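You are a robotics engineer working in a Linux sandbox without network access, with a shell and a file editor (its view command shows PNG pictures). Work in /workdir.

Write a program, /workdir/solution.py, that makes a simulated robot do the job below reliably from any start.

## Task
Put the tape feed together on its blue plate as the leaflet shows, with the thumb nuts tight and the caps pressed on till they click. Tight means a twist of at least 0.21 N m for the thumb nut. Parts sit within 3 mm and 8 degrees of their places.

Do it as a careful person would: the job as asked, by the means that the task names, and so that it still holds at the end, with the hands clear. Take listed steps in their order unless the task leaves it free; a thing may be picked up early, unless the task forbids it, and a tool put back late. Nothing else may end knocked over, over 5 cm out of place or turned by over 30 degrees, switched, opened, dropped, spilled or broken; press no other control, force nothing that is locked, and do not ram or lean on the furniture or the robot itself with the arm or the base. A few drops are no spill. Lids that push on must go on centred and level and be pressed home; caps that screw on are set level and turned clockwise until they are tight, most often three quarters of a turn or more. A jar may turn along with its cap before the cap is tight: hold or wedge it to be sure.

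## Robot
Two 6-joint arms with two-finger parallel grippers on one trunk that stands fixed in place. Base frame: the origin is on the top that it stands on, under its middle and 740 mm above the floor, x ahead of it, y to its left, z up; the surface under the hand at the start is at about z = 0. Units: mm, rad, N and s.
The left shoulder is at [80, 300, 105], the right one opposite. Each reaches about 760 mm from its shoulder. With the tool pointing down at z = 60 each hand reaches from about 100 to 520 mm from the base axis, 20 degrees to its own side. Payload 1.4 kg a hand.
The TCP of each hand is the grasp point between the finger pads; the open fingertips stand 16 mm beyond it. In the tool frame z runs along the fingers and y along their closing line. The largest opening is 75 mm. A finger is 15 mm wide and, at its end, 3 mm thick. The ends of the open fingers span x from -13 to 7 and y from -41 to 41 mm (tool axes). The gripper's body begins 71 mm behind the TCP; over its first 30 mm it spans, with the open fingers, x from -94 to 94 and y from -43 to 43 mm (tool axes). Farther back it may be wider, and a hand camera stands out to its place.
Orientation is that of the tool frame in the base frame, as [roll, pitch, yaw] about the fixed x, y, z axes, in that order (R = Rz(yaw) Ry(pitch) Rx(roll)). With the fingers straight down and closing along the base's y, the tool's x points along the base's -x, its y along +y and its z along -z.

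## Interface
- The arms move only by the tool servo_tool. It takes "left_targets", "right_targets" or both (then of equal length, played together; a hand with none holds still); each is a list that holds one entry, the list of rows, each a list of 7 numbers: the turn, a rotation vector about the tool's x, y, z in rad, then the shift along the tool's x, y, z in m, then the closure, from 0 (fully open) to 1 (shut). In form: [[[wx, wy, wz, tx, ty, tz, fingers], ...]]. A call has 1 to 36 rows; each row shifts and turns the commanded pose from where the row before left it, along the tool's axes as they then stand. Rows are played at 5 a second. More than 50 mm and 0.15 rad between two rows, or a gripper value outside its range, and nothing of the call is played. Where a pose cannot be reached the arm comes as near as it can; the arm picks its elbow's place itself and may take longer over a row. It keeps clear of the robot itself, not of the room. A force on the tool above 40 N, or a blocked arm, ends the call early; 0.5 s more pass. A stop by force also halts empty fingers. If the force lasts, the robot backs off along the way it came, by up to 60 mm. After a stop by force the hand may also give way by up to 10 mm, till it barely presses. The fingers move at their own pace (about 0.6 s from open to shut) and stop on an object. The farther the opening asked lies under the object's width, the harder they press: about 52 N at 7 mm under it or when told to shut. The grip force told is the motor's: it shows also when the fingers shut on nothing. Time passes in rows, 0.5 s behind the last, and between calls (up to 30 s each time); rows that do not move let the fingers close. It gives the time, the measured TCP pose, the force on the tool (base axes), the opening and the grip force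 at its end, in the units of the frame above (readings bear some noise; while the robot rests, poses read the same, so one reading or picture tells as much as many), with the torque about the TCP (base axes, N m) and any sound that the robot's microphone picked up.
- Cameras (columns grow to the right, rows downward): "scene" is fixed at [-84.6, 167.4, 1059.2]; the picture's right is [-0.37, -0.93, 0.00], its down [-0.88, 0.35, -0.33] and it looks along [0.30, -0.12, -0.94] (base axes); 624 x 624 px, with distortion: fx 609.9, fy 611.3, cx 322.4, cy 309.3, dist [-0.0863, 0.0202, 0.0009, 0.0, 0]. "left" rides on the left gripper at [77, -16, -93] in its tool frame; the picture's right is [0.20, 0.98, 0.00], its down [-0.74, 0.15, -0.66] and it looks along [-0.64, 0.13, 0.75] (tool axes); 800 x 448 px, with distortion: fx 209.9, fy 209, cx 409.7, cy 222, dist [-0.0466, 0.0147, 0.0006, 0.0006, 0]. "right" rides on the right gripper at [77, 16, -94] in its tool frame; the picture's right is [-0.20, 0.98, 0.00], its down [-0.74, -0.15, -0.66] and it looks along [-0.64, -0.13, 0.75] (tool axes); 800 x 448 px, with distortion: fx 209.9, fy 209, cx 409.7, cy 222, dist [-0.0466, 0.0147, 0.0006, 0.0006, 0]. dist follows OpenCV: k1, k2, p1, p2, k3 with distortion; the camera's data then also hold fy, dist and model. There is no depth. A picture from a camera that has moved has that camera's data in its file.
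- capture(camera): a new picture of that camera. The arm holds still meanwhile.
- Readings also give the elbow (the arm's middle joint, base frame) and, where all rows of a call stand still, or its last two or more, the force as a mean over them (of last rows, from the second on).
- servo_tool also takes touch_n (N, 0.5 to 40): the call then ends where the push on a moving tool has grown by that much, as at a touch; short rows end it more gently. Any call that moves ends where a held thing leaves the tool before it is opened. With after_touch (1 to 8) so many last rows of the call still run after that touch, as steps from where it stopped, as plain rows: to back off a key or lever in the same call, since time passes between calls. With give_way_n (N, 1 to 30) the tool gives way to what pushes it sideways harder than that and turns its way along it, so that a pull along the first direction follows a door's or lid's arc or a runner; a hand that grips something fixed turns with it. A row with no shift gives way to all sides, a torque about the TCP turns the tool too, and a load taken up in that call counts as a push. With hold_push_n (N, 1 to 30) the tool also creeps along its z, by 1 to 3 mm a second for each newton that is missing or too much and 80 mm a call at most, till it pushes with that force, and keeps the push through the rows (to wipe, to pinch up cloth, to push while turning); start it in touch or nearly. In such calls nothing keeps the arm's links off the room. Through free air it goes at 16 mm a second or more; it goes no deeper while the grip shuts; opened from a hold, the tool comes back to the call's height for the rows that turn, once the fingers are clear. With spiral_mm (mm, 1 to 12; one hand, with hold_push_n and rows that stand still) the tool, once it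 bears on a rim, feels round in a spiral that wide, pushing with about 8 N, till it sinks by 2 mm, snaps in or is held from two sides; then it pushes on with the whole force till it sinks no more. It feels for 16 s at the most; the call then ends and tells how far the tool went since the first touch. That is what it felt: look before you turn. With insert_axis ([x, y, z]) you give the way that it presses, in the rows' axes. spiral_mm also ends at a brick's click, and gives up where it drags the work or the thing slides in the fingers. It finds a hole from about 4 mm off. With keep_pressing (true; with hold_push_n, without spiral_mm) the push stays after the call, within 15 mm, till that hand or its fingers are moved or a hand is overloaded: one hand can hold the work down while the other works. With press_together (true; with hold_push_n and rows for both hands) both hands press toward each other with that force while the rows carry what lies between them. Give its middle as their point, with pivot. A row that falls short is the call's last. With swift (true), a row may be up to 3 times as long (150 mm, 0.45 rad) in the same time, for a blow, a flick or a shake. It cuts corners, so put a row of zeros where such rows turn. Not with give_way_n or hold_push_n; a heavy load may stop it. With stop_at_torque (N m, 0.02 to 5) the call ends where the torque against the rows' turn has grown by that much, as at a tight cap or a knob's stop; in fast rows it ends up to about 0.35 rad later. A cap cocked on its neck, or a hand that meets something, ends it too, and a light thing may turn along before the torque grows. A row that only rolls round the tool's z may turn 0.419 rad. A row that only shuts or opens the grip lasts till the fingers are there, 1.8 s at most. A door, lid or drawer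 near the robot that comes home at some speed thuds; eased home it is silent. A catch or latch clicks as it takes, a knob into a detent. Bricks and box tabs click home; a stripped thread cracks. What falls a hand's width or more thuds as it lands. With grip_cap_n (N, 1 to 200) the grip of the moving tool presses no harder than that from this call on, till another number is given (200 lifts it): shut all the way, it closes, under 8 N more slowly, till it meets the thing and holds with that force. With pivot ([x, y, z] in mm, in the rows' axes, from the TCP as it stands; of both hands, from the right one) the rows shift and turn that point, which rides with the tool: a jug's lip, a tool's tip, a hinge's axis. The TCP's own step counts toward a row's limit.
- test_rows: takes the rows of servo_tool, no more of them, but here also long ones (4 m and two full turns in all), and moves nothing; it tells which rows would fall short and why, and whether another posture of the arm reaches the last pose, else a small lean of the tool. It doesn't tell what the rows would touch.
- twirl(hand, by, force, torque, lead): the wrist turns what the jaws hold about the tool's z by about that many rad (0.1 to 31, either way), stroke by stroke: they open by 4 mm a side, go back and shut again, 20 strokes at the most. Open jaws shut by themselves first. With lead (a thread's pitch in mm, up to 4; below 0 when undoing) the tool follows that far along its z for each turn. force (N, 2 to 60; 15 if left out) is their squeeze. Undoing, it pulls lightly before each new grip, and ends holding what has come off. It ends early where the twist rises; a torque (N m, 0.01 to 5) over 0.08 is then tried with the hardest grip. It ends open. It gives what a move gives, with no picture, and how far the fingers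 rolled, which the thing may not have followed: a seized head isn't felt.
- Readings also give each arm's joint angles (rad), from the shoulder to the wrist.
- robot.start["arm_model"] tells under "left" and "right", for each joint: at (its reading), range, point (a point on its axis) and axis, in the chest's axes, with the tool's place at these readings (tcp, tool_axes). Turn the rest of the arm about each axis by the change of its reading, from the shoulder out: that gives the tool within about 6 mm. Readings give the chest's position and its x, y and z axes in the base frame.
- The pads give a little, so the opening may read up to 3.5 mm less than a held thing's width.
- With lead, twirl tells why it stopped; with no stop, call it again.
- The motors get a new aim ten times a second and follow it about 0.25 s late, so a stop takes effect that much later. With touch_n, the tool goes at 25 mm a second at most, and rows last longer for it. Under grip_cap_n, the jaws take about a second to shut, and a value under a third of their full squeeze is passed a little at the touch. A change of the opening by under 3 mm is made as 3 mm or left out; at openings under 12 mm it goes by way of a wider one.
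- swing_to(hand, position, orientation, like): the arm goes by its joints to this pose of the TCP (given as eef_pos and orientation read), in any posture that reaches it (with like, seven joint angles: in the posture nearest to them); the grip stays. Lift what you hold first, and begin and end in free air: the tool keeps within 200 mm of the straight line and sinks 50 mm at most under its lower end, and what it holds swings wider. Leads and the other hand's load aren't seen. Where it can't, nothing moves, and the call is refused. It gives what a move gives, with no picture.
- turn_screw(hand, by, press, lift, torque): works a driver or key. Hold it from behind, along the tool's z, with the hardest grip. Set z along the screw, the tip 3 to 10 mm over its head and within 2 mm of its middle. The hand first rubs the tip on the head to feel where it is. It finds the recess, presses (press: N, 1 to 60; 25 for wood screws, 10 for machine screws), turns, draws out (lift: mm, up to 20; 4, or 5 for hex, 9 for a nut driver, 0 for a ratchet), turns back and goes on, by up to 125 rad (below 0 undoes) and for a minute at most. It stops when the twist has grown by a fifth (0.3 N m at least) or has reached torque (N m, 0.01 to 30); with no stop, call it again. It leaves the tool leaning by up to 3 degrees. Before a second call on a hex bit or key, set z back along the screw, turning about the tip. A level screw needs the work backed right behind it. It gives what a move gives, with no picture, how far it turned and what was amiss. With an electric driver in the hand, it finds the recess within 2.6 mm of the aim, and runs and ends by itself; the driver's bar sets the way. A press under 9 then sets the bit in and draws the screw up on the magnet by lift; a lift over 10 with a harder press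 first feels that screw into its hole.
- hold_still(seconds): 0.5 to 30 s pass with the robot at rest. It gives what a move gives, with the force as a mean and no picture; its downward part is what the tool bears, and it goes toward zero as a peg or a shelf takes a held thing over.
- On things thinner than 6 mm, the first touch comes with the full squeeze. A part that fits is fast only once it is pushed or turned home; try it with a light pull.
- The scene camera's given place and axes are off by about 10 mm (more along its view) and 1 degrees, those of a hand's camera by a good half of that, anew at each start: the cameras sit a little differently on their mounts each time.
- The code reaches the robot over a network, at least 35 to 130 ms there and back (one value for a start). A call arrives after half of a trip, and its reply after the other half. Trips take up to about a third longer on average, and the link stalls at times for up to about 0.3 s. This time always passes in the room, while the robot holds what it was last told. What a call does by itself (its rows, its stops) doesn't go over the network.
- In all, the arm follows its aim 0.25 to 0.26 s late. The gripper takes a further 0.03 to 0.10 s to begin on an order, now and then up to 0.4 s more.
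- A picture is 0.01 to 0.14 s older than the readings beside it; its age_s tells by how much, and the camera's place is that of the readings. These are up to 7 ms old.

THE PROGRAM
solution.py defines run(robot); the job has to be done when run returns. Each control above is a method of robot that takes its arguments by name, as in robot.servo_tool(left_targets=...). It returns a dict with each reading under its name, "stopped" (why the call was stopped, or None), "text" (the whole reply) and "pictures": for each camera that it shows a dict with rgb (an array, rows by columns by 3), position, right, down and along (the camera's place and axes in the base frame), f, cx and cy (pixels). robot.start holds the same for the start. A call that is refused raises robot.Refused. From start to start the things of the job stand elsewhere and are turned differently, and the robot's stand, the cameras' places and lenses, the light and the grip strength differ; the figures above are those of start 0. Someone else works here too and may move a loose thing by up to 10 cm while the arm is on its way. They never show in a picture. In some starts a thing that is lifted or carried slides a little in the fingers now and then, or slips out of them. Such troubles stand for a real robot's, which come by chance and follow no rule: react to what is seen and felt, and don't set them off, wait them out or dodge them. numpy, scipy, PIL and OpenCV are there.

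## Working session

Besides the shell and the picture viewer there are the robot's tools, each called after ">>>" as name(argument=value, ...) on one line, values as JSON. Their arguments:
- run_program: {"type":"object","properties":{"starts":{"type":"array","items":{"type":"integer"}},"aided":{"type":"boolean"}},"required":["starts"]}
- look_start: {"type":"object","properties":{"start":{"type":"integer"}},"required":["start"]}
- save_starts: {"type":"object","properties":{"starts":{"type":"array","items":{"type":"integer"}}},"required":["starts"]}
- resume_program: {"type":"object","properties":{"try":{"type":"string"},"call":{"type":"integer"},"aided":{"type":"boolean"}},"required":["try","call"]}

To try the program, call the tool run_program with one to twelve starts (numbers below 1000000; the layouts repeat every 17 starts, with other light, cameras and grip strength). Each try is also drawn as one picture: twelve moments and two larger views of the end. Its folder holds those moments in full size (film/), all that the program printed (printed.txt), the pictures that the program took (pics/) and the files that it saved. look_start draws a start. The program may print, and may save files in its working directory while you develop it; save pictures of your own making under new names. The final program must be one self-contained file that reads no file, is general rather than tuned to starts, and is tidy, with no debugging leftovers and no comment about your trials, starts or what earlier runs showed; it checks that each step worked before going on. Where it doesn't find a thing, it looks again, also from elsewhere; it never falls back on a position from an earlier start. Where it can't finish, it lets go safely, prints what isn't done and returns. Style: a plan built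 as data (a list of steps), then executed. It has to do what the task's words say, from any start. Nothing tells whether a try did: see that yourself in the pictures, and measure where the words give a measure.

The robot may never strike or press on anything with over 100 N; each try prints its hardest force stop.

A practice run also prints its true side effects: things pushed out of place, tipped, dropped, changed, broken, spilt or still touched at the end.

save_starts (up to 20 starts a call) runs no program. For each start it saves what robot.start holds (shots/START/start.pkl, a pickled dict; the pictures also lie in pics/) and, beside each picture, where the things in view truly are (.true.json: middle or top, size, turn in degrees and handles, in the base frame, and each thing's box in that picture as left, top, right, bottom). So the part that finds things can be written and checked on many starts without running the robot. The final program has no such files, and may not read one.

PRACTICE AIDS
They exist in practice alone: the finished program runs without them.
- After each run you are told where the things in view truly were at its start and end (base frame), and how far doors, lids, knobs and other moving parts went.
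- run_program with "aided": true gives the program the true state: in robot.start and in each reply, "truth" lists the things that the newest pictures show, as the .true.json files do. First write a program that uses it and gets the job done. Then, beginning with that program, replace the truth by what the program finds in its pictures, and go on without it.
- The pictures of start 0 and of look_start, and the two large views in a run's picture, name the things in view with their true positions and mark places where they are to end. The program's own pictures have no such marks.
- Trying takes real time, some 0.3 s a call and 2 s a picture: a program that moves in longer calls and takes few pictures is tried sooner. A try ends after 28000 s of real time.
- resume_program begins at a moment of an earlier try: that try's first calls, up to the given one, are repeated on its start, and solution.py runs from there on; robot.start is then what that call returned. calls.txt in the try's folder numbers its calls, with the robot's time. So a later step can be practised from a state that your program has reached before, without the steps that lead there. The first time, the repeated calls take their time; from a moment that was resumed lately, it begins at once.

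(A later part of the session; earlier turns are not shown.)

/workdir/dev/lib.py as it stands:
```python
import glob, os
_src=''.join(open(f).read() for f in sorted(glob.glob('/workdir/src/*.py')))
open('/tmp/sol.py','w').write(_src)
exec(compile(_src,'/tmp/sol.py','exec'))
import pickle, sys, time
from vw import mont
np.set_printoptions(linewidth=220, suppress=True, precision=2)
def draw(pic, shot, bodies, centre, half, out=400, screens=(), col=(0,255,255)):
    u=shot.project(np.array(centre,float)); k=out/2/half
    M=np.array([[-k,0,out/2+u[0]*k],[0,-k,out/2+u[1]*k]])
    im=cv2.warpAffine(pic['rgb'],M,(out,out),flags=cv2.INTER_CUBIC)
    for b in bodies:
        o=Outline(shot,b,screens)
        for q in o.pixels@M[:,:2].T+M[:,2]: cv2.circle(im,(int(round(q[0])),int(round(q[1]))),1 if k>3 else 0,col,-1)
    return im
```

```bash
cd /workdir && cat src/i_run.py dev/trace.py dev/off.py dev/sv.py dev/dg.py
```

```text
# ---------------------------------------------------------------- the plan

@dataclass(frozen=True)
class Step:
    """A part goes on a post of the plate.

    seat is the height of its foot when it is home, entry that of the post's tip, and loose how far above its seat
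    it comes to rest before it is fastened.
    """
    kind: Kind
    where: str
    at: tuple
    seat: float
    entry: float
    fasten: callable = leave_loose
    loose: float = 0.0

    @property
    def place(self):
        return Pose((*self.at, self.seat))

    def __str__(self):
        return f'{self.kind.name} on the {self.where}'


PLAN = [
    Step(BUSH, 'far axle', FAR_AXLE, 12, 70.4),
    Step(BUSH, 'near axle', NEAR_AXLE, 12, 70.4),
    Step(WASHER, 'spindle', SPINDLE, 12, 74.9),
    Step(PLATTER, 'spindle', SPINDLE, 20, 74.9),
    Step(PINCH_ROLLER, 'far axle', FAR_AXLE, 22, 70.4),
    Step(DRIVE_ROLLER, 'near axle', NEAR_AXLE, 22, 70.4),
    Step(GUIDE_ROLLER, 'far guide post', FAR_GUIDE, 20, 53.5),
    Step(GUIDE_ROLLER, 'near guide post', NEAR_GUIDE, 20, 53.5),
    Step(REEL, 'platter', SPINDLE, 23, 74.9),
    Step(BRIDGE, 'axles', tuple(np.mean([NEAR_AXLE, FAR_AXLE], axis=0)), 44.4, 70.4),
    Step(KEEPER, 'spindle', SPINDLE, 43, 74.9),
    Step(TAPE_GUIDE, 'pins', tuple(np.mean(PINS, axis=0)), 12, 27),
    Step(CAP, 'far guide post', FAR_GUIDE, 45, 53.5, press_home, 2.5),
    Step(CAP, 'near guide post', NEAR_GUIDE, 45, 53.5, press_home, 2.5),
    Step(NUT, 'spindle', SPINDLE, 58.7, 74.9, screw_down, 8),
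    Step(NUT, 'far axle', FAR_AXLE, 54.6, 70.4, screw_down, 8),
    Step(NUT, 'near axle', NEAR_AXLE, 54.6, 70.4, screw_down, 8),
]


def next_move(bench, step):
    """The next move for a step; a part that is not in sight or in reach is looked for."""
    for score in (SURE, SURE, 0):
        parts = bench.sightings(step.kind, score)
        move = allowed_move(bench, step, parts) if parts else None
        if move:
            return move
        if score:
            bench.search(step.kind)
    raise Mishap(f'no {step.kind.name} was found within reach')


def fetch(bench, step):
    """Gets the step's part into a hand that can put it on. Gives the move."""
    for _ in range(10):
        move = next_move(bench, step)
        try:
            pick_up(bench, move)
            if move.final:
                return move
            set_down(bench, move.hold, move.target)
        except Mishap as mishap:
            print(f'{step}: {mishap}')
            recover(bench, move.hold, move.source)
            if isinstance(mishap, Slip):
                bench.survey(step.kind)
    raise Mishap(f'the {step.kind.name} could not be picked up')


def carry_out(bench, step):
    """Does a step, and again or from where it got to, till a look shows the part fastened in its place."""
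    height = None
    for _ in range(5):
        fastened = taken_off = False
        if height is None:
            move = fetch(bench, step)
            hold, pose = move.hold, move.target
        hold.hand.heard = ''
        try:
            if height is None:
                pose = thread_on(bench, step, hold)
            else:
                take_on_post(bench, step, hold, pose, height)
            step.fasten(bench, hold, pose)
            fastened = True
            let_go(hold, step.entry - step.seat + 14)
        except Mishap as mishap:
            print(f'{step}: {mishap}')
            taken_off = hold.hand.load is not None
            recover(bench, hold, pose)
        height = None if taken_off else inspect(bench, step, hold, pose)
        if height is None and not taken_off:
            bench.survey(step.kind)
        if height is not None and abs(height) < 4.5 and (fastened or step.fasten is leave_loose):
            bench.seated.append(Body(step.kind, step.place))
            return
    raise Mishap(f'the {step.kind.name} is not home')


def withdraw(bench):
    """Leaves the hands empty and clear of the work."""
    for hand in bench.out:
        if hand.load:
            height = hand.pose(hand.load.points)[:, 2].min()
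            lower(hand, (hand.pose @ hand.load.pose).shifted(-UP * height), height)
            hand.load = None
            hand.grip(hand.reading('opening') + 12)
        hand.rise(88 - hand.pose(hand.points())[:, 2].min())
    bench.park()


def run(robot):
    bench, left = None, list(PLAN)
    try:
        bench = Bench(robot)
        bench.get_ready()
        while left:
            carry_out(bench, left[0])
            left.pop(0)
        print('The tape feed is put together.')
    except (Mishap, robot.Refused) as trouble:
        print(f'Stopped: {trouble}. Not done: ' + '; '.join(map(str, left)) + '.')
    try:
        if bench:
            withdraw(bench)
    except (Mishap, robot.Refused) as trouble:
        print(f'The hands could not be taken clear: {trouble}.')


# ======== development tracing (not part of the final program)
import pickle, time, traceback, functools
np.set_printoptions(linewidth=220, suppress=True, precision=1)
LOG=open('log.txt','w'); SHOTS=[]; TAG=['cal']; NOW=[0.0]; BENCH=[None]
def log(*a): print('%6.0f'%NOW[0],*a,file=LOG,flush=True)
def _pk(p): return (p.p,p.R)
def _look(self):
    r=self.robot.capture(camera=self.side); picture=r['pictures'][self.side]
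    s=Shot(picture, self.pose @ self.calibration.mount(self.side))
    SHOTS.append(dict(pic=picture,side=self.side,cam=_pk(s.pose),tool=_pk(self.pose),opening=self.reading('opening'),truth=r.get('truth'),tag=TAG[0],t=self.reply['time_s'],
        plate=_pk(self.calibration.plate),load=self.load and (self.load.shape.name,self.load.pose.p,self.load.pose.R),
        read=_pk(self.read),angles=self.angles,reply={k:v for k,v in self.reply.items() if k.startswith(self.side)},
        seated=[(b.shape.name,*_pk(b.pose)) for b in BENCH[0].seated], loose=[(b.shape.name,*_pk(b.pose),b.score) for b in BENCH[0].loose]))
    log('    shot',len(SHOTS)-1,TAG[0])
    return s
Hand.look=_look
KEYS=('stops so far','time_s','left_','right_','chest ')
_call=Hand.call
VERBOSE=[False]
def _traced_call(self,**a):
    try: return _call(self,**a)
    finally:
        NOW[0]=self.reply['time_s']
        extra=[l for l in self.reply['text'].split('\n') if not l.startswith(KEYS) and 'joints allow' not in l]
        if extra or self.reply['stopped']: log('    >>',self.reply['stopped'],extra)
        if VERBOSE[0]:
            q=BENCH[0].calibration.plate.inverse@self.pose
            log('      .',len(a[self.side+'_targets'][0]),'p',q.p,'yaw %.2f'%q.yaw,'lag',self.read.p-self.command.p,'F',self.reading('force'),'T',self.reading('wrist_torque'),'op',self.reading('opening'),self.reading('gripper_force'))
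Hand.call=_traced_call
def _fmt(x):
    if isinstance(x,Pose): return '%s yaw %.2f'%(x.p,x.yaw)
    if isinstance(x,Move): return 'cost %.1f %s lean %.2f grip(%g,%g%s) from %s score %.2f to %s final %s'%(x.cost,x.hold.hand.side,x.hold.lean,x.hold.grip.width,x.hold.grip.back,',slant'*bool(x.hold.grip.slant)+',skew'*bool(x.hold.grip.skew)+',tight'*(x.hold.grip.spare<20)+',LYING'*bool(x.hold.kind.upright),_fmt(x.source),x.part.score,_fmt(x.target),x.final)
    if isinstance(x,Part): return '%s %s sc %.2f gr %.2f'%(x.shape.name,_fmt(x.pose),x.score,x.grain)
    if isinstance(x,float): return '%.2f'%x
    if isinstance(x,(list,tuple)): return '['+', '.join(_fmt(y) for y in x)+']'
    return str(x)
def _trace(name,owner=None,verbose=None,tag=False):
    f=getattr(owner,name) if owner else globals()[name]
    @functools.wraps(f)
    def g(*a,**k):
        old,oldtag=VERBOSE[0],TAG[0]
        if verbose is not None: VERBOSE[0]=verbose
        if tag: TAG[0]=TAG[0].split(':')[0]+':'+name
        try:
            r=f(*a,**k); log('  ',name,'->',_fmt(r)); return r
        except Exception as e:
            log('  ',name,'!!',repr(e)); raise
        finally: VERBOSE[0],TAG[0]=old,oldtag
    setattr(owner,name,g) if owner else globals().__setitem__(name,g)
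    return f,g
for n in ('allowed_move','stroke_range_',): 
    if n in globals(): _trace(n)
_new=dict([_trace('pick_up',tag=True),_trace('set_down',tag=True),_trace('recover',tag=True,verbose=True),_trace('thread_on',tag=True),_trace('lower'),
  _trace('press_home',tag=True,verbose=True),_trace('screw_down',tag=True,verbose=True),_trace('tighten'),_trace('height_on_post',tag=True),_trace('take_on_post',tag=True,verbose=True),_trace('search',Bench,tag=True),_trace('survey',Bench)])
for s in PLAN:
    if s.fasten in _new: object.__setattr__(s,'fasten',_new[s.fasten])
_take_hold=take_hold
def take_hold(hold,pose):
    try: _take_hold(hold,pose)
    finally: log('   take_hold off',(pose@hold.tool).inverse(hold.hand.pose.p),'op',hold.hand.reading('opening'),hold.hand.reading('gripper_force'))
_best_fit=best_fit; QUIET=[0]
def best_fit(shot,body,*a,**k):
    f=_best_fit(shot,body,*a,**k)
    if not QUIET[0]: log('      fit',getattr(body.shape,'name','plate'),'sup %.2f col %.2f sh %.2f'%(f.support,f.colour,f.share),'moved',body.pose.twist_to(f.pose)*[1,1,1,57.3,57.3,57.3])
    return f
_take_in=Bench.take_in
def _traced_take_in(self,*a,**k):
    QUIET[0]+=1
    try: r=_take_in(self,*a,**k)
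    finally: QUIET[0]-=1
    log('   take_in',' | '.join('%s %.0f,%.0f %.2f'%(p.shape.name,*p.pose.p[:2],p.score) for p in r)); return r
Bench.take_in=_traced_take_in
_get_ready=Bench.get_ready
def _traced_get_ready(self):
    BENCH[0]=self; _get_ready(self)
    log('plate',_fmt(self.calibration.plate),'cal',self.calibration.values*np.r_[[57.3]*10,1,1,1,[57.3]*3,[57.3]*10,1,1,1,[57.3]*3,1,57.3,57.3,1,1,57.3])
    if len(self.fixtures)>3: log('leaflet',_fmt(self.calibration.plate.inverse@self.fixtures[3].pose))
    pickle.dump(dict(leaflet=_pk(self.fixtures[-1].pose),values=self.calibration.values,first=_pk(self.calibration.first_plate),scene_pose=_pk(self.scene_pose)),open('cal.pkl','wb'))
Bench.get_ready=_traced_get_ready
_carry_out=carry_out
def carry_out(bench,step):
    TAG[0]='%d'%PLAN.index(step); log('STEP',TAG[0],step); _carry_out(bench,step)
_run=run
def run(robot):
    try: _run(robot)
    except Exception:
        log(traceback.format_exc()); raise
    finally:
        log('END'); pickle.dump(SHOTS,open('shots.pkl','wb'))
_thread_on2=thread_on
def thread_on(bench,step,hold):
    pose=_thread_on2(bench,step,hold); hand=hold.hand
    if BIAS:
        TAG[0]+=':bias'; shot=hand.look(); TAG[0]=TAG[0][:-5]; QUIET[0]+=1
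        tool=hand.pose; axes = np.kron(np.eye(2), tool.R); prior = axes @ stiffness([4, 1, 0.05 if step.kind.soft else 3], [0.015, 0.04, 0.03]) @ axes.T
        part=Body(step.kind,tool@hand.load.pose); plate,*parts=bench.assembly()
        f=best_fit(shot,part,prior,hand.screens()[:1],6); g=best_fit(shot,plate,camera_doubt(shot,plate,2.5,0.01),hand.screens()+parts+bench.loose)
        QUIET[0]-=1
        Y=turn(UP*tool.yaw); d=lambda p: ((p.p-g.pose(step.place.p))@Y)
        log('   bias',step.kind.name.replace(' ','_'),hand.side,'%.2f %.2f %.2f'%tuple(d(part.pose)),'refit %.2f %.2f %.2f'%tuple(d(f.pose)),'sup %.2f %.2f'%(f.support,g.support))
    return pose
BIAS=False
import sys; sys.path.insert(0,'dev')
from lib import *
KB={k.name:k for j in KINDS for k in (j,j.on_its_side)}
_C={}
def load(run):
    if run not in _C: _C[run]=pickle.load(open(f'runs/{run}/shots.pkl','rb'))
    return _C[run]
class E:
    def __init__(s,run,i):
        e=s.e=load(run)[i]; s.pic=e['pic']; s.shot=Shot(e['pic'],Pose(*e['cam'])); s.tool=Pose(*e['tool']); s.plate=Pose(*e['plate'])
        s.fingers=Body(fingers(e['opening']),s.tool)
        s.load=e['load'] and Body(KB[e['load'][0]],s.tool@Pose(*e['load'][1:]))
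        s.seated=[Body(KB[n],s.plate@Pose(p,R)) for n,p,R in e['seated']]
        s.loose=[Part(KB[n],Pose(p,R),sc,1.0) for n,p,R,sc in e['loose']]
        s.assembly=[Body(PLATE,s.plate)]+s.seated
    def nearest(s): return min(s.loose,key=lambda p:flat_gap(p.pose.p,s.tool.p))
PAL=np.array([(60,140,60),(40,60,200),(170,170,190),(20,20,20),(255,255,255),(250,230,160),(220,170,0),(255,110,0),(0,255,90),(255,0,0),(255,0,255)],np.uint8)
def huepic(e): return dict(rgb=PAL[e.shot.hues])
def bench_of(run,i=None,leaf=True):
    k=run.split('start')[1]
    class R: start=pickle.load(open(f'shots/{k}/start.pkl','rb'))
    b=Bench(R); c=pickle.load(open(f'runs/{run}/cal.pkl','rb'))
    b.calibration.values=c['values']; b.calibration.first_plate=Pose(*c['first']); b.scene_pose=Pose(*c['scene_pose'])
    b.scene=Shot(R.start['pictures']['scene'],b.scene_pose)
    L=load(run); cal=[E(run,j) for j,e in enumerate(L) if e['tag']=='cal']
    if leaf:
        views=[]
        for e in cal:
            tool=b.calibration.tool(e.e['side'],Pose(*e.e['read']),e.e['angles']); back=b.calibration.plate.inverse
            e.shot.pose=back@tool@b.calibration.mount(e.e['side']); views.append((e.shot,[Body(e.fingers.shape,back@tool)]))
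        b.leaflet=find_leaflet(views); b.fixtures.append(Body(LEAFLET,b.calibration.plate@b.leaflet))
    if i is not None:
        e=E(run,i); b.loose=e.loose; b.seated=[Body(KB[n],Pose(p,R)) for n,p,R in e.e['seated']]
    return b
import sys; sys.path.insert(0,'dev')
from lib import *
KB={k.name:k for j in KINDS for k in (j,j.on_its_side)}
def show(run,pats,half=90,out=400,cols=4,path='v/a.png',idx=None,over=True):
    L=pickle.load(open(f'runs/{run}/shots.pkl','rb')); ims=[]
    for i,e in enumerate(L):
        if (idx is None and any(p in e['tag'] for p in pats)) or (idx is not None and i in idx):
            S=Shot(e['pic'],Pose(*e['cam'])); T=Pose(*e['tool']); B=[]
            if e['load'] and over: B.append(Body(KB[e['load'][0]],T@Pose(*e['load'][1:])))
            im=draw(e['pic'],S,B,T([0,0,25]),half,out)
            cv2.putText(im,'%d %s %.0f'%(i,e['tag'],e['t']),(4,16),0,0.5,(255,255,0)); ims.append(im)
    mont(ims,cols,path)
if __name__=='__main__':
    a=sys.argv[2:]
    half=int(a.pop(0)[1:]) if a[0][0]=='h' and a[0][1:].isdigit() else 80
    over=not (a[0]=='n' and a.pop(0))
    show(sys.argv[1],a,half,idx=[int(x) for x in a] if a[0].isdigit() else None,over=over)
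import re,sys,glob,os
runs=[os.path.basename(d) for a in sys.argv[1:] for d in sorted(glob.glob(f'runs/{a}*'))]
for run in runs:
    print('==',run); step='cal'; notes=[]; last=None; shot=None; strokes=0; seq=[]; fmax=0; prevfit=None
    def flush():
        if notes: print('  ',step,'; '.join(notes))
    for l in open(f'runs/{run}/log.txt'):
        w=l.split()
        if len(w)<2: continue
        if w[1]=='STEP' or w[1]=='END':
            if fmax>24: notes.append('Fmax %.0f'%fmax)
            flush(); step=' '.join(w[2:4]); notes=[]; strokes=0; seq=[]; fmax=0
        elif w[1]=='shot': shot=w[2]
        elif w[1]=='leaflet': notes.append(re.sub(r'array|[()\s]','',l[7:]))
        elif w[1]=='plate' and w[2][0]=='[': notes.append('plate '+l.split('plate')[1].split('cal')[0].strip())
        elif w[1]=='.':
            m=re.search(r'F \[(\S+), (\S+), (\S+)\] T \[\S+ \S+ (\S+)\] op (\S+) (\S+)',l); fmax=max(fmax,sum(float(m[i])**2 for i in (1,2,3))**.5)
            if w[2]=='3' and seq and float(m[6])>10: seq[-1].append(m[4])
        elif 'torque grew' in l: seq.append([])
        elif w[1]=='>>':
            if 'snap' not in l: notes.append('[%s] '%w[0]+l.split('>>')[1][:75].strip())
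        elif w[2:3]==['!!']: notes.append('%s !! %s @%s'%(w[1],l.split('!!')[1].strip()[8:60],shot))
        elif w[1]=='search': notes.append('SEARCH')
        elif w[1]=='allowed_move':
            if w[3]=='None': notes.append('NOMOVE')
            elif float(w[4])>2.8 or w[-1]=='False': notes.append(('RELAY ' if w[-1]=='False' else '')+' '.join(w[3:9]))
        elif w[1]=='lower' and float(w[3])>2.2: notes.append('low '+w[3])
        elif w[1]=='height_on_post' and (w[3]=='None' or abs(float(w[3]))>3): notes.append('height %s @%s'%(w[3],shot))
        elif w[1]=='take_hold':
            strokes+=1; v=[float(x) for x in re.search(r'\[(.*?)\]',l)[1].split()]
            if abs(v[0])>4.5 or abs(v[1])>4.5 or (strokes==1 and abs(v[2])>3): notes.append('off %s'%v)
        elif w[1]=='screw_down':
            if strokes>14 or len(seq)>1 or not seq or len(seq[-1])>7: notes.append('strokes %d '%strokes+'|'.join(' '.join(s) for s in seq))
        elif w[1]=='fit' and step!='cal':
            m=re.search(r'fit (.*) sup (\S+) col (\S+) sh (\S+) moved \[(.*)\]',l); mv=[float(x) for x in m[5].split()]
            if float(m[2])<0.68 and prevfit!=shot: notes.append('sup %s %s @%s'%(m[1][:5],m[2],shot)); prevfit=shot
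            elif max(map(abs,mv[:3]))>5 and prevfit!=shot: notes.append('moved %s %s @%s'%(m[1][:5],mv[:3],shot)); prevfit=shot
```

```bash
cd /workdir && ls runs/025_start7 runs/025_start3; grep -v '  fit \|      \. ' runs/025_start7/log.txt | cut -c1-260 | sed -n '20,200p'
```

```text
runs/025_start3:
cal.pkl
calls.txt
film
film.png
log.txt
pics
printed.txt
shots.pkl
solution.py

runs/025_start7:
cal.pkl
calls.txt
film
film.png
log.txt
pics
printed.txt
shots.pkl
solution.py
    70     shot 19 cal
    74     shot 20 cal
    76     shot 21 cal
    83    take_in thumb nut 162,-80 1.00 | thumb nut 131,46 1.00 | bridge 415,-206 1.00 | guide roller 474,-24 1.00 | brake washer 187,205 0.97 | drive roller 203,36 0.96 | cap 569,-194 0.96 | bush 282,-250 0.94 | reel 483,151 0.90 | bush 230,119 0.84 | cap 34
    83    take_in guide roller 433,-367 1.00 | thumb nut 162,-80 1.00 | bridge 415,-206 1.00 | guide roller 474,-24 1.00 | thumb nut 131,46 1.00 | thumb nut 331,347 0.98 | drive roller 203,36 0.97 | keeper 426,294 0.97 | platter 185,333 0.97 | brake washer 187
    83 plate [356.5  70.1   0. ] yaw -0.00 cal [  0.6   0.4   0.5   1.3   1.7   0.5   0.3  -0.2   0.6   0.4   4.5   5.2  -3.1  -0.5   0.6   0.2   0.1   0.2   0.6   1.4   0.    0.5   0.4  -0.3   0.8  -0.1   4.4  -0.2  -0.8   0.7  -0.1   0.4  -1.8   0.1  -1.4  -
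 -12.9  -0.1]
    83 leaflet [179.    1.3   0.1] yaw -0.00
    83 STEP 11 tape guide on the pins
    83 lay cost 2.6 right lean 0.57 grip(56.4,0) from [ 132.2 -160.1   -0.2] yaw 1.34 score 0.74 to [ 340.  -400.     8.6] yaw -1.91 final False
    97     shot 22 11:pick_up
    97    take_in drive roller 211,36 1.00 | thumb nut 138,45 1.00 | pinch roller 248,-90 0.98 | tape guide 139,-159 0.89 | thumb nut 170,-79 0.96
   100     >> None ["right hand out of reach, approached as far as the arm can: row 2 (row 2: the arm would meet the robot's body; short by 9.0 mm and 0.0 rad)"]
   100    pick_up !! Mishap('the fingers met something on their way down to the tape guide')
   100 Traceback (most recent call last):
  File "solution.py", line 1958, in _run
    lay_down(bench,kind); hidden=bench.sightings(kind); bench.survey(kind)
    ~~~~~~~~^^^^^^^^^^^^
  File "solution.py", line 1950, in lay_down
    pick_up(bench,best); pose=best.target
    ~~~~~~~^^^^^^^^^^^^
  File "solution.py", line 1880, in g
    r=f(*a,**k); log('  ',name,'->',_fmt(r)); return r
  File "solution.py", line 1457, in pick_up
    raise Mishap(f'the fingers met something on their way down to the {kind.name}')
<run_path>.Mishap: the fingers met something on their way down to the tape guide

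   100 STEP 6 guide roller on the far guide post
   100 lay cost 2.5 right lean 0.57 grip(32,0) from [ 432.7 -366.9   -0.1] yaw -1.80 score 1.00 to [ 340.  -400.    15.3] yaw -0.34 final False
   114     shot 23 6:pick_up
   114    take_in guide roller 431,-356 1.00 | cap 347,-212 1.00 | bush 280,-239 0.94
   116     shot 24 6:pick_up
   121    take_hold off [ 1.  -0.4  0.4] op 29.7 49.6
   122    pick_up -> None
   133    lower -> 0.16
   136     shot 25 6:laid
   139    take_in bridge 415,-206 1.00 | guide roller 474,-24 1.00 | brake washer 187,205 1.00 | thumb nut 162,-80 1.00 | thumb nut 131,46 1.00 | thumb nut 331,347 0.98 | keeper 426,294 0.97 | platter 185,333 0.97 | drive roller 203,36 0.96 | cap 569,-194 0.96
   139    survey -> None
   139 parts [guide roller on its side [ 325.4 -406.7   -0. ] yaw -1.92 sc 0.51 gr 2.03]
   139    allowed_move -> cost 3.8 right lean 0.57 grip(32,0,LYING) from [ 325.4 -406.7   -0. ] yaw -1.92 score 0.51 to [ 315.  -150.    10.5] yaw 0.53 final False
   147     shot 27 6:pick_up
   147    take_in bush 283,-238 0.97 | guide roller on its side 327,-395 0.93
   147    pick_up !! Mishap('the guide roller on its side is not where it was seen before')
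   149    recover -> None
   149 parts [guide roller on its side [ 327.3 -395.4    0.1] yaw 2.80 sc 0.93 gr 0.93]
   149    allowed_move -> cost 2.9 right lean 0.70 grip(32,0,LYING) from [ 327.3 -395.4    0.1] yaw 2.80 score 0.93 to [ 315.  -150.    10.5] yaw 2.32 final False
   157     shot 28 6:pick_up
   157    take_in bridge 418,-197 0.99 | guide roller on its side 329,-399 0.90
   160     shot 29 6:pick_up
   166    take_hold off [ 3.1  0.9 -2.4] op 30.1 49.8
   168    pick_up -> None
   181    lower -> 1.01
   183    set_down -> None
   183 parts [guide roller [ 315. -150.    0.] yaw 2.32 sc 1.00 gr 3.00]
   183    allowed_move -> cost 1.1 right lean 0.36 grip(32,0) from [ 315. -150.    0.] yaw 0.53 score 1.00 to [401.9  58.   20. ] yaw 0.81 final True
   189     shot 30 6:pick_up
   189    take_in pinch roller 243,-88 0.99 | cap 350,-220 0.99 | bush 284,-246 0.98 | drive roller 205,38 0.99 | bridge 417,-203 0.95 | guide roller 328,-159 0.93
   192     shot 31 6:pick_up
   199    take_hold off [1.  0.3 0.7] op 29.7 50.2
   200     shot 32 6:pick_up
   200    pick_up -> None
   208    lower -> 0.32
   212    set_down -> None
   212 STEP 12 cap on the far guide post
   212 lay cost 2.8 right lean 0.70 grip(17.7,0) from [ 350.2 -219.7    0.5] yaw 0.27 score 0.99 to [ 365.  -300.     8.5] yaw -1.35 final False
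   215     shot 33 12:pick_up
   215    take_in bush 284,-245 0.99 | cap 350,-219 0.99 | bridge 418,-201 0.96 | guide roller 316,-149 0.94
   219     shot 34 12:pick_up
   224    take_hold off [ 1.8 -0.1 -1.5] op 16.8 36.7
   225    pick_up -> None
   238    lower -> 2.55
   240     shot 35 12:laid
   243    take_in bridge 415,-206 1.00 | thumb nut 162,-80 1.00 | cap on its side 370,-313 1.00 | thumb nut 131,46 1.00 | guide roller 313,-155 1.00 | guide roller 474,-24 1.00 | thumb nut 331,347 0.98 | platter 185,333 0.97 | keeper 426,294 0.97 | brake washe
   243    survey -> None
   243 parts [cap on its side [ 369.9 -313.    -0. ] yaw 1.78 sc 1.00 gr 2.00]
   243    allowed_move -> cost 3.4 right lean 0.57 grip(17.7,0,LYING) from [ 369.9 -313.    -0. ] yaw 1.78 score 1.00 to [ 340.  -400.     7.1] yaw -0.34 final False
   258     shot 37 12:pick_up
   258    take_in cap on its side 564,-191 0.79 | cap on its side 370,-311 0.93
   260     >> None ['right hand out of reach, approached as far as the arm can: row 5 (row 5: joint 6 at its end (1 is at the shoulder); short by 2.0 mm and 0.14 rad)']
   260    pick_up !! Mishap('the hand met something')
   261    recover -> None
   261 parts [cap on its side [ 369.9 -310.7    0.1] yaw -1.37 sc 0.93 gr 0.91]
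   261    allowed_move -> cost 2.5 right lean 0.57 grip(17.7,0,LYING) from [ 369.9 -310.7    0.1] yaw -1.37 score 0.93 to [ 340.  -400.     7.1] yaw -0.34 final False
   261    pick_up !! Mishap('there is no free way for the hand')
   264    recover -> None
   264 parts [cap on its side [ 369.9 -310.7    0.1] yaw -1.37 sc 0.93 gr 0.91]
   264    allowed_move -> cost 4.5 right lean 0.57 grip(17.7,0,LYING) from [ 369.9 -310.7    0.1] yaw -1.37 score 0.93 to [ 340.  -400.     7.1] yaw -0.34 final False
   264    pick_up !! Mishap('there is no free way for the hand')
   268    recover -> None
   268 parts [cap on its side [ 369.9 -310.7    0.1] yaw -1.37 sc 0.93 gr 0.91]
   268    allowed_move -> cost 6.5 right lean 0.57 grip(17.7,0,LYING) from [ 369.9 -310.7    0.1] yaw -1.37 score 0.93 to [ 340.  -400.     7.1] yaw -0.34 final False
   268    pick_up !! Mishap('there is no free way for the hand')
   272    recover -> None
   272 parts [cap on its side [ 369.9 -310.7    0.1] yaw -1.37 sc 0.93 gr 0.91]
   272    allowed_move -> cost 6.7 right lean 0.00 grip(17.7,0,LYING) from [ 369.9 -310.7    0.1] yaw -1.37 score 0.93 to [140. 100.   0.] yaw 1.05 final False
   272    pick_up !! Mishap('there is no free way for the hand')
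   276    recover -> None
   276 STEP 14 thumb nut on the spindle
   276 lay cost 2.4 left lean 0.57 grip(27.5,0) from [330.9 347.2  -0.1] yaw 1.52 score 0.98 to [315.  275.   11.5] yaw -0.10 final False
   291     shot 38 14:pick_up
   291    take_in thumb nut 331,343 1.00 | keeper 424,291 0.96 | brake washer 187,201 0.97 | platter 185,330 0.95
   294    pick_up !! Mishap('the fingers met something on their way down to the thumb nut')
   294 Traceback (most recent call last):
  File "solution.py", line 1958, in _run
    lay_down(bench,kind); hidden=bench.sightings(kind); bench.survey(kind)
    ~~~~~~~~^^^^^^^^^^^^
  File "solution.py", line 1950, in lay_down
    pick_up(bench,best); pose=best.target
    ~~~~~~~^^^^^^^^^^^^
  File "solution.py", line 1880, in g
    r=f(*a,**k); log('  ',name,'->',_fmt(r)); return r
  File "solution.py", line 1457, in pick_up
    raise Mishap(f'the fingers met something on their way down to the {kind.name}')
<run_path>.Mishap: the fingers met something on their way down to the thumb nut

   294 STEP 0 bush on the far axle
   294 lay cost 2.5 right lean 0.57 grip(24,0) from [ 284.1 -245.     0.3] yaw -1.38 score 0.99 to [ 340.  -400.    11.4] yaw -0.34 final False
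   302     shot 39 0:pick_up
   302    take_in bush 282,-242 1.00 | bridge 414,-199 1.00 | thumb nut 161,-71 0.96 | guide roller 314,-147 0.87 | tape guide 132,-152 0.84
   305     shot 40 0:pick_up
   311    take_hold off [ 0.2 -0.2  2.5] op 22.8 40.0
   312    pick_up -> None
   324    lower -> 1.31
   326     >> None ["right hand out of reach, approached as far as the arm can: row 1 (row 1: the arm can't take that pose from this posture; short by 0.0 mm and 0.052 rad)"]
   328     shot 41 0:laid
   331    take_in bridge 415,-206 1.00 | guide roller 474,-24 1.00 | thumb nut 131,46 1.00 | cap on its side 370,-315 1.00 | guide roller 313,-155 1.00 | thumb nut 162,-80 1.00 | bush on its side 340,-400 1.00 | thumb nut 331,347 0.98 | platter 185,333 0.97 | 
   331    survey -> None
   331 parts [bush on its side [ 339.9 -400.1   -0. ] yaw -0.35 sc 1.00 gr 2.03]
   331    allowed_move -> cost 6.3 right lean 0.00 grip(24,0,LYING) from [ 339.9 -400.1   -0. ] yaw -0.35 score 1.00 to [165. 100.   0.] yaw 0.52 final False
   341     shot 43 0:pick_up
   341    take_in bush on its side 339,-391 1.00 | bridge 415,-200 0.97 | cap on its side 372,-307 0.65
   341    pick_up !! Mishap('the bush on its side is not where it was seen before')
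   343    recover -> None
   343 parts [bush on its side [ 338.8 -391.5   -0.3] yaw 2.79 sc 1.00 gr 0.86]
   343    allowed_move -> cost 2.8 right lean 0.70 grip(24,0,LYING) from [ 338.8 -391.5   -0.3] yaw 2.79 score 1.00 to [ 315.  -450.     5.7] yaw 1.26 final False
   349     shot 44 0:pick_up
   349    take_in bush on its side 340,-391 1.00 | bridge 419,-198 0.90 | cap 381,-306 0.66
   354     shot 45 0:pick_up
   358    take_hold off [ 0.8 -0.4  0.8] op 22.4 49.4
   359    pick_up -> None
   372    lower -> 0.82
   375    set_down -> None
   375 parts [bush [ 315. -450.    0.] yaw 1.26 sc 1.00 gr 3.00]
   375    allowed_move -> cost 0.9 right lean 0.24 grip(24,0) from [ 315. -450.    0.] yaw -0.53 score 1.00 to [383.8   3.7  12. ] yaw 0.75 final True
   381     shot 46 0:pick_up
   381    take_in bush 312,-461 0.99 | cap on its side 370,-307 0.84
   384     shot 47 0:pick_up
   388    take_hold off [-0.8 -1.1  0.6] op 22.4 49.4
   389     shot 48 0:pick_up
   389    pick_up -> None
   398    lower -> -0.11
   400    set_down -> None
   400 STEP 4 pinch roller on the far axle
   400 lay cost 2.9 right lean 0.70 grip(51,0) from [242.5 -88.    0.3] yaw 1.13 score 0.99 to [ 340.  -225.    24.5] yaw -1.09 final False
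   405     shot 49 4:pick_up
   405    take_in pinch roller 243,-87 0.99 | thumb nut 165,-77 0.96 | thumb nut 133,46 0.97 | drive roller 205,39 0.97 | bridge 418,-201 0.91 | guide roller 318,-149 0.67 | bush 128,63 0.51
   410     shot 50 4:pick_up
   414    take_hold off [ 0.6 -1.6  0.3] op 49.3 49.2
   415    pick_up -> None
   432    lower -> 1.01
   434     shot 51 4:laid
   437    take_in guide roller 313,-155 1.00 | brake washer 187,205 1.00 | bush 313,-458 1.00 | thumb nut 162,-80 1.00 | thumb nut 131,46 1.00 | bridge 415,-206 1.00 | guide roller 474,-24 1.00 | thumb nut 331,347 0.98 | drive roller 203,36 0.97 | keeper 426,2
   437    survey -> None
   437 parts [pinch roller on its side [ 350.4 -247.3   -0.1] yaw -1.14 sc 0.82 gr 1.96]
   437    allowed_move -> cost 3.0 right lean 0.57 grip(51,0,LYING) from [ 350.4 -247.3   -0.1] yaw -1.14 score 0.82 to [ 340.  -400.    10.5] yaw -0.34 final False
   447     shot 53 4:pick_up
   447    take_in bridge 414,-200 1.00 | cap 567,-188 1.00 | pinch roller on its side 350,-241 1.00 | cap on its side 369,-308 0.97 | guide roller 313,-147 0.85
   450     >> None ['right hand out of reach, approached as far as the arm can: row 4 (row 4: joint 4 at its end (1 is at the shoulder); short by 3.0 mm and 0.14 rad)']
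   450    pick_up !! Mishap('the hand met something')
   450    recover -> None
   450 parts [pinch roller on its side [ 349.8 -240.9    2. ] yaw 2.00 sc 1.00 gr 0.89]
   450    allowed_move -> cost 2.6 right lean 0.57 grip(51,0,LYING) from [ 349.8 -240.9    2. ] yaw 2.00 score 1.00 to [ 340.  -400.    10.5] yaw -0.34 final False
   459     shot 54 4:pick_up
   459    take_in cap 567,-190 1.00 | pinch roller on its side 351,-245 0.99 | cap on its side 370,-312 0.97 | bridge 414,-204 0.90 | tape guide 133,-159 0.72 | guide roller 313,-152 0.68
   463     shot 55 4:pick_up
   465    take_hold off [-0.2 -2.2  0.4] op 49.3 50.4
   466    pick_up -> None
   482    lower -> -0.52
   486    set_down -> None
   486 parts [pinch roller [ 340. -400.    0.] yaw -0.34 sc 1.00 gr 3.00]
   486    allowed_move -> cost 0.9 right lean 0.24 grip(51,0) from [ 340. -400.    0.] yaw -0.34 score 1.00 to [383.8   3.7  22. ] yaw 0.75 final True
```

```bash
cd /workdir && grep -v '  fit \|      \. \|shot ' runs/025_start3/log.txt | cut -c1-200 | sed -n '5,200p' | grep -v 'survey\|recover ->\|pick_up -> \|set_down ->'; python dev/sv.py 025_start7 h40 n 35 37 43 44 45 47 27 28
```

```text
    84 leaflet [178.2   0.9   0. ] yaw -0.00
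    84 STEP 11 tape guide on the pins
    84 lay cost 2.9 right lean 0.70 grip(56.4,0) from [ 196.  -121.9   -0.2] yaw -0.81 score 0.97 to [ 340.  -400.     8.6] yaw 3.02 final False
    94    take_in bush 363,-194 0.99 | drive roller 196,-32 0.97 | cap 357,-262 0.87 | tape guide 199,-120 0.92
    97     >> None ["right hand out of reach, approached as far as the arm can: row 3 (row 3: the arm would meet the robot's body; short by 5.0 mm and 0.0 rad)"]
    97    pick_up !! Mishap('the fingers met something on their way down to the tape guide')
    97 Traceback (most recent call last):
  File "solution.py", line 1958, in _run
    ~~~~~~~~^^^^^^^^^^^^
  File "solution.py", line 1950, in lay_down
    pick_up(bench,best); pose=best.target
    ~~~~~~~^^^^^^^^^^^^
  File "solution.py", line 1880, in g
    r=f(*a,**k); log('  ',name,'->',_fmt(r)); return r
  File "solution.py", line 1457, in pick_up
    raise Mishap(f'the fingers met something on their way down to the {kind.name}')
<run_path>.Mishap: the fingers met something on their way down to the tape guide

    97 STEP 6 guide roller on the far guide post
    97 lay cost 2.1 right lean 0.57 grip(32,0) from [ 232.3 -264.1   -0.1] yaw -0.61 score 0.97 to [ 340.  -400.    15.3] yaw -0.34 final False
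   103    take_in guide roller 233,-262 1.00 | bridge 444,-161 1.00 | bush 359,-193 0.98 | tape guide 197,-119 0.86
   112    take_hold off [ 1.4 -0.6  0.4] op 30.0 49.7
   123    lower -> 0.59
   128    take_in bridge 443,-163 1.00 | brake washer 472,312 0.98 | drive roller 193,-35 0.97 | tape guide 196,-122 0.96 | keeper 204,235 0.96 | platter 343,226 0.96 | thumb nut 500,250 0.95 | pinch 
   128 parts [guide roller on its side [ 320.1 -395.9   -0. ] yaw 2.82 sc 0.88 gr 1.92]
   128    allowed_move -> cost 3.3 right lean 0.70 grip(32,0,LYING) from [ 320.1 -395.9   -0. ] yaw 2.82 score 0.88 to [ 315.  -450.    10.5] yaw 1.26 final False
   136    take_in bush 269,-370 0.99 | cap 356,-260 0.89 | pinch roller 450,-326 0.92 | guide roller on its side 324,-393 0.86
   145    take_hold off [ 3.7 -0.3 -1.5] op 30.8 49.9
   160    lower -> 1.80
   162 parts [guide roller [ 315. -450.    0.] yaw 1.26 sc 1.00 gr 3.00]
   162    allowed_move -> cost 0.7 right lean 0.24 grip(32,0) from [ 315. -450.    0.] yaw -0.53 score 1.00 to [408.1  -5.3  20. ] yaw 0.70 final True
   168    take_in pinch roller 450,-326 0.99 | bush 269,-370 0.97 | guide roller 312,-466 0.96
   176    take_hold off [-2.1  1.2  0.2] op 29.9 49.2
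   185    lower -> 0.66
   188 STEP 12 cap on the far guide post
   188 lay cost 2.4 right lean 0.57 grip(17.7,0) from [ 356.  -259.7    2. ] yaw 1.48 score 0.89 to [ 365.  -325.     8.5] yaw -0.08 final False
   195    take_in cap 353,-263 1.00 | tape guide 196,-121 0.99 | pinch roller 448,-329 0.98 | bush 266,-373 0.94 | bush 358,-195 0.94
   205    take_hold off [ 0.6  0.1 -0.3] op 16.9 45.4
   218    lower -> 0.71
   224    take_in bridge 443,-163 1.00 | drive roller 193,-35 0.99 | guide roller 311,-453 1.00 | brake washer 472,312 0.98 | keeper 204,235 0.97 | platter 343,226 0.97 | tape guide 196,-122 0.96 | pi
   224 parts [cap on its side [ 350.1 -328.    -0. ] yaw 3.00 sc 0.94 gr 1.89]
   224    allowed_move -> cost 3.2 right lean 0.70 grip(17.7,0,LYING) from [ 350.1 -328.    -0. ] yaw 3.00 score 0.94 to [ 340.  -275.     7.1] yaw -1.70 final False
   233    take_in cap on its side 356,-325 0.97 | bush 269,-371 0.95 | bush 361,-192 0.94 | pinch roller 451,-327 0.82 | bridge 449,-157 0.80 | guide roller 315,-452 0.93
   233    pick_up !! Mishap('the cap on its side is not where it was seen before')
   235 parts [cap on its side [ 356.  -325.4    1.5] yaw -0.09 sc 0.97 gr 0.83]
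   235    allowed_move -> cost 6.4 right lean 0.00 grip(17.7,0,LYING) from [ 356.  -325.4    1.5] yaw -0.09 score 0.97 to [215.  75.   0.] yaw 1.05 final False
   241    take_in bridge 445,-160 0.99 | cap on its side 354,-326 0.96 | bush 267,-371 0.91 | bush 360,-193 0.93 | guide roller 313,-452 0.78 | pinch roller 449,-328 0.77
   248    take_hold off [-1.1  0.1  0.4] op 16.9 45.3
   259    lower -> 0.69
   262 parts [cap on its side [215.  75.   0.] yaw 1.05 sc 1.00 gr 3.00]
   270    allowed_move -> cost 3.6 left lean 0.57 grip(17.7,0,LYING) from [215.  75.   0.] yaw 1.05 score 1.00 to [365.  300.    7.1] yaw -0.00 final False
   275    take_in drive roller 194,-35 0.97 | guide roller 188,29 0.86 | cap 215,73 0.76
   275    pick_up !! Mishap('the cap on its side is not where it was seen before')
   277 parts [cap [215.1  72.7   0.4] yaw 0.00 sc 0.76 gr 0.92]
   282    allowed_move -> cost 1.7 right lean 0.24 grip(17.7,0) from [215.1  72.7   0.4] yaw 1.18 score 0.76 to [408.1  -5.3  45. ] yaw 0.70 final True
   289    take_in guide roller 188,29 0.93 | cap on its side 216,75 0.82
   289    pick_up !! Mishap('the cap is not where it was seen before')
   291 parts [cap on its side [215.5  75.   -0.4] yaw 1.06 sc 0.82 gr 0.88]
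   300    allowed_move -> cost 4.0 left lean 0.70 grip(17.7,0,LYING) from [215.5  75.   -0.4] yaw 1.06 score 0.82 to [340.  375.    7.1] yaw -1.53 final False
   310    take_in cap on its side 215,73 1.00 | guide roller 186,27 0.73 | drive roller 193,-37 0.61
   317    take_hold off [ 0.7 -2.5 -0.6] op 16.8 44.0
   329    lower -> 12.67
   331    set_down !! Mishap('something lies where the cap on its side was to be set down')
   346    lower -> 0.30
   348 STEP 14 thumb nut on the spindle
   348 lay cost 2.7 left lean 0.57 grip(27.5,0) from [472.5 167.5  -0.1] yaw 1.31 score 0.93 to [315.  350.   11.5] yaw 0.19 final False
   354    take_in thumb nut 470,164 1.00 | platter 341,222 0.96 | reel 484,56 0.92 | thumb nut 497,245 0.87
   360    take_hold off [ 0.1 -1.3  0.2] op 26.9 40.4
   375    lower -> 1.53
   380    take_in bridge 443,-163 1.00 | brake washer 472,312 0.98 | keeper 204,235 0.98 | guide roller 311,-453 0.98 | tape guide 196,-122 0.97 | drive roller 193,-35 0.96 | platter 343,226 0.96 | ca
   380 parts [thumb nut [323.8 352.3  -0.1] yaw 0.00 sc 0.84 gr 1.84, thumb nut [ 455.7 -101.9   -0.1] yaw 0.00 sc 0.70 gr 1.87]
   380    allowed_move -> cost 1.0 left lean 0.12 grip(27.5,0) from [323.8 352.3  -0.1] yaw 0.20 score 0.84 to [380.1  88.1  58.7] yaw -0.59 final True
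   389    take_in platter 346,224 0.94 | thumb nut 327,350 0.88 | cap on its side 368,299 0.93 | thumb nut on its side 494,249 0.56
   398    take_hold off [-0.7 -0.2  1. ] op 26.3 50.1
   409    lower -> 0.92
   411 STEP 0 bush on the far axle
   411 lay cost 2.2 right lean 0.57 grip(24,0) from [ 268.9 -370.3    1.1] yaw 0.75 score 0.99 to [ 365.  -300.    11.4] yaw -0.00 final False
   422    take_in bush 267,-372 1.00 | guide roller 312,-452 0.87 | tape guide 197,-121 0.87
   428    take_hold off [ 0.6 -1.4  0.3] op 22.6 49.8
   440    lower -> 0.87
   446    take_in bush on its side 352,-308 1.00 | bridge 443,-163 1.00 | cap on its side 363,301 0.98 | brake washer 472,312 0.98 | keeper 204,235 0.98 | drive roller 193,-35 0.97 | pinch roller 447,
   446 parts [bush on its side [ 352.1 -307.8    0. ] yaw -3.14 sc 1.00 gr 1.88]
   446    allowed_move -> cost 3.2 right lean 0.70 grip(24,0,LYING) from [ 352.1 -307.8    0. ] yaw -3.14 score 1.00 to [ 340.  -350.     5.7] yaw -1.97 final False
   457    take_in bush on its side 355,-305 0.98 | bush 361,-192 0.92 | pinch roller 451,-326 0.82 | guide roller 315,-452 0.79 | bridge 447,-158 0.77
   467    take_hold off [ 4.  -0.7 -0.5] op 22.8 49.3
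   483    lower -> 2.50
   485 parts [bush [ 340. -350.    0.] yaw -1.97 sc 1.00 gr 3.00]
   485    allowed_move -> cost 0.6 right lean 0.12 grip(24,0) from [ 340. -350.    0.] yaw -0.18 score 1.00 to [388.7 -59.2  12. ] yaw 0.63 final True
   490    take_in bridge 446,-160 0.99 | bush 360,-193 0.96 | bush 345,-340 0.98 | guide roller 313,-451 0.75
   499    take_hold off [-0.   0.2  0.5] op 22.3 50.1
   510    lower -> 0.49
   512 STEP 4 pinch roller on the far axle
   512 lay cost 2.5 right lean 0.57 grip(51,0) from [ 447.6 -328.8    1.6] yaw -1.69 score 0.98 to [ 340.  -375.    24.5] yaw -0.26 final False
   517    take_in pinch roller 446,-326 1.00 | bush 362,-272 0.98 | bush 357,-191 0.94
   522    take_hold off [-0.2  1.3  0.3] op 49.9 49.9
   534    lower -> 0.48
   540    take_in bridge 443,-163 1.00 | brake washer 472,312 0.98 | drive roller 193,-35 0.98 | guide roller 311,-453 0.98 | platter 343,226 0.97 | cap on its side 365,301 0.97 | keeper 204,235 0.97 
   540 parts [pinch roller on its side [ 317.3 -376.8   -0.2] yaw -0.25 sc 0.81 gr 1.91]
   540    allowed_move -> cost 5.9 right lean 0.00 grip(51,0,LYING) from [ 317.3 -376.8   -0.2] yaw -0.25 score 0.81 to [190. 100.   0.] yaw 0.52 final False
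   550    take_in bush 365,-273 0.98 | pinch roller on its side 321,-374 0.97 | bush 360,-191 0.96 | guide roller 314,-451 0.81
   550    pick_up !! Mishap('the pinch roller on its side is not where it was seen before')
   552 parts [pinch roller on its side [ 320.5 -374.1   -0. ] yaw 2.88 sc 0.97 gr 0.92]
   552    allowed_move -> cost 2.8 right lean 0.70 grip(51,0,LYING) from [ 320.5 -374.1   -0. ] yaw 2.88 score 0.97 to [ 365.  -325.    10.5] yaw -1.87 final False
   558    take_in pinch roller on its side 322,-374 0.97 | bush 367,-273 0.96 | bush 360,-192 0.78 | guide roller 318,-454 0.75
   568    take_hold off [ 4.7  0.5 -0.9] op 49.0 49.7
   583    lower -> 1.27
   585 parts [pinch roller [ 365. -325.    0.] yaw -1.87 sc 1.00 gr 3.00]
   585    allowed_move -> cost 0.8 right lean 0.12 grip(51,0) from [ 365. -325.    0.] yaw -0.89 score 1.00 to [388.7 -59.2  22. ] yaw 0.63 final True
   591    take_in guide roller 312,-454 0.57 | bush 365,-275 0.48 | pinch roller 376,-304 0.45
   591    pick_up !! Mishap('the pinch roller is not where it was seen before')
   593 parts [pinch roller [ 376.2 -303.8    4.9] yaw -0.00 sc 0.45 gr 0.83]
   593    allowed_move -> cost 1.8 right lean 0.12 grip(51,0) from [ 376.2 -303.8    4.9] yaw -0.55 score 0.45 to [388.7 -59.2  22. ] yaw 0.63 final True
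   596    take_in bridge 445,-158 0.99 | bush 359,-192 0.91 | guide roller 313,-451 0.83 | bush 365,-273 0.47 | pinch roller 376,-302 0.45
   606    take_hold off [0.4 0.3 1.1] op 52.4 49.8
   618    lower -> -0.62
   624 END
```

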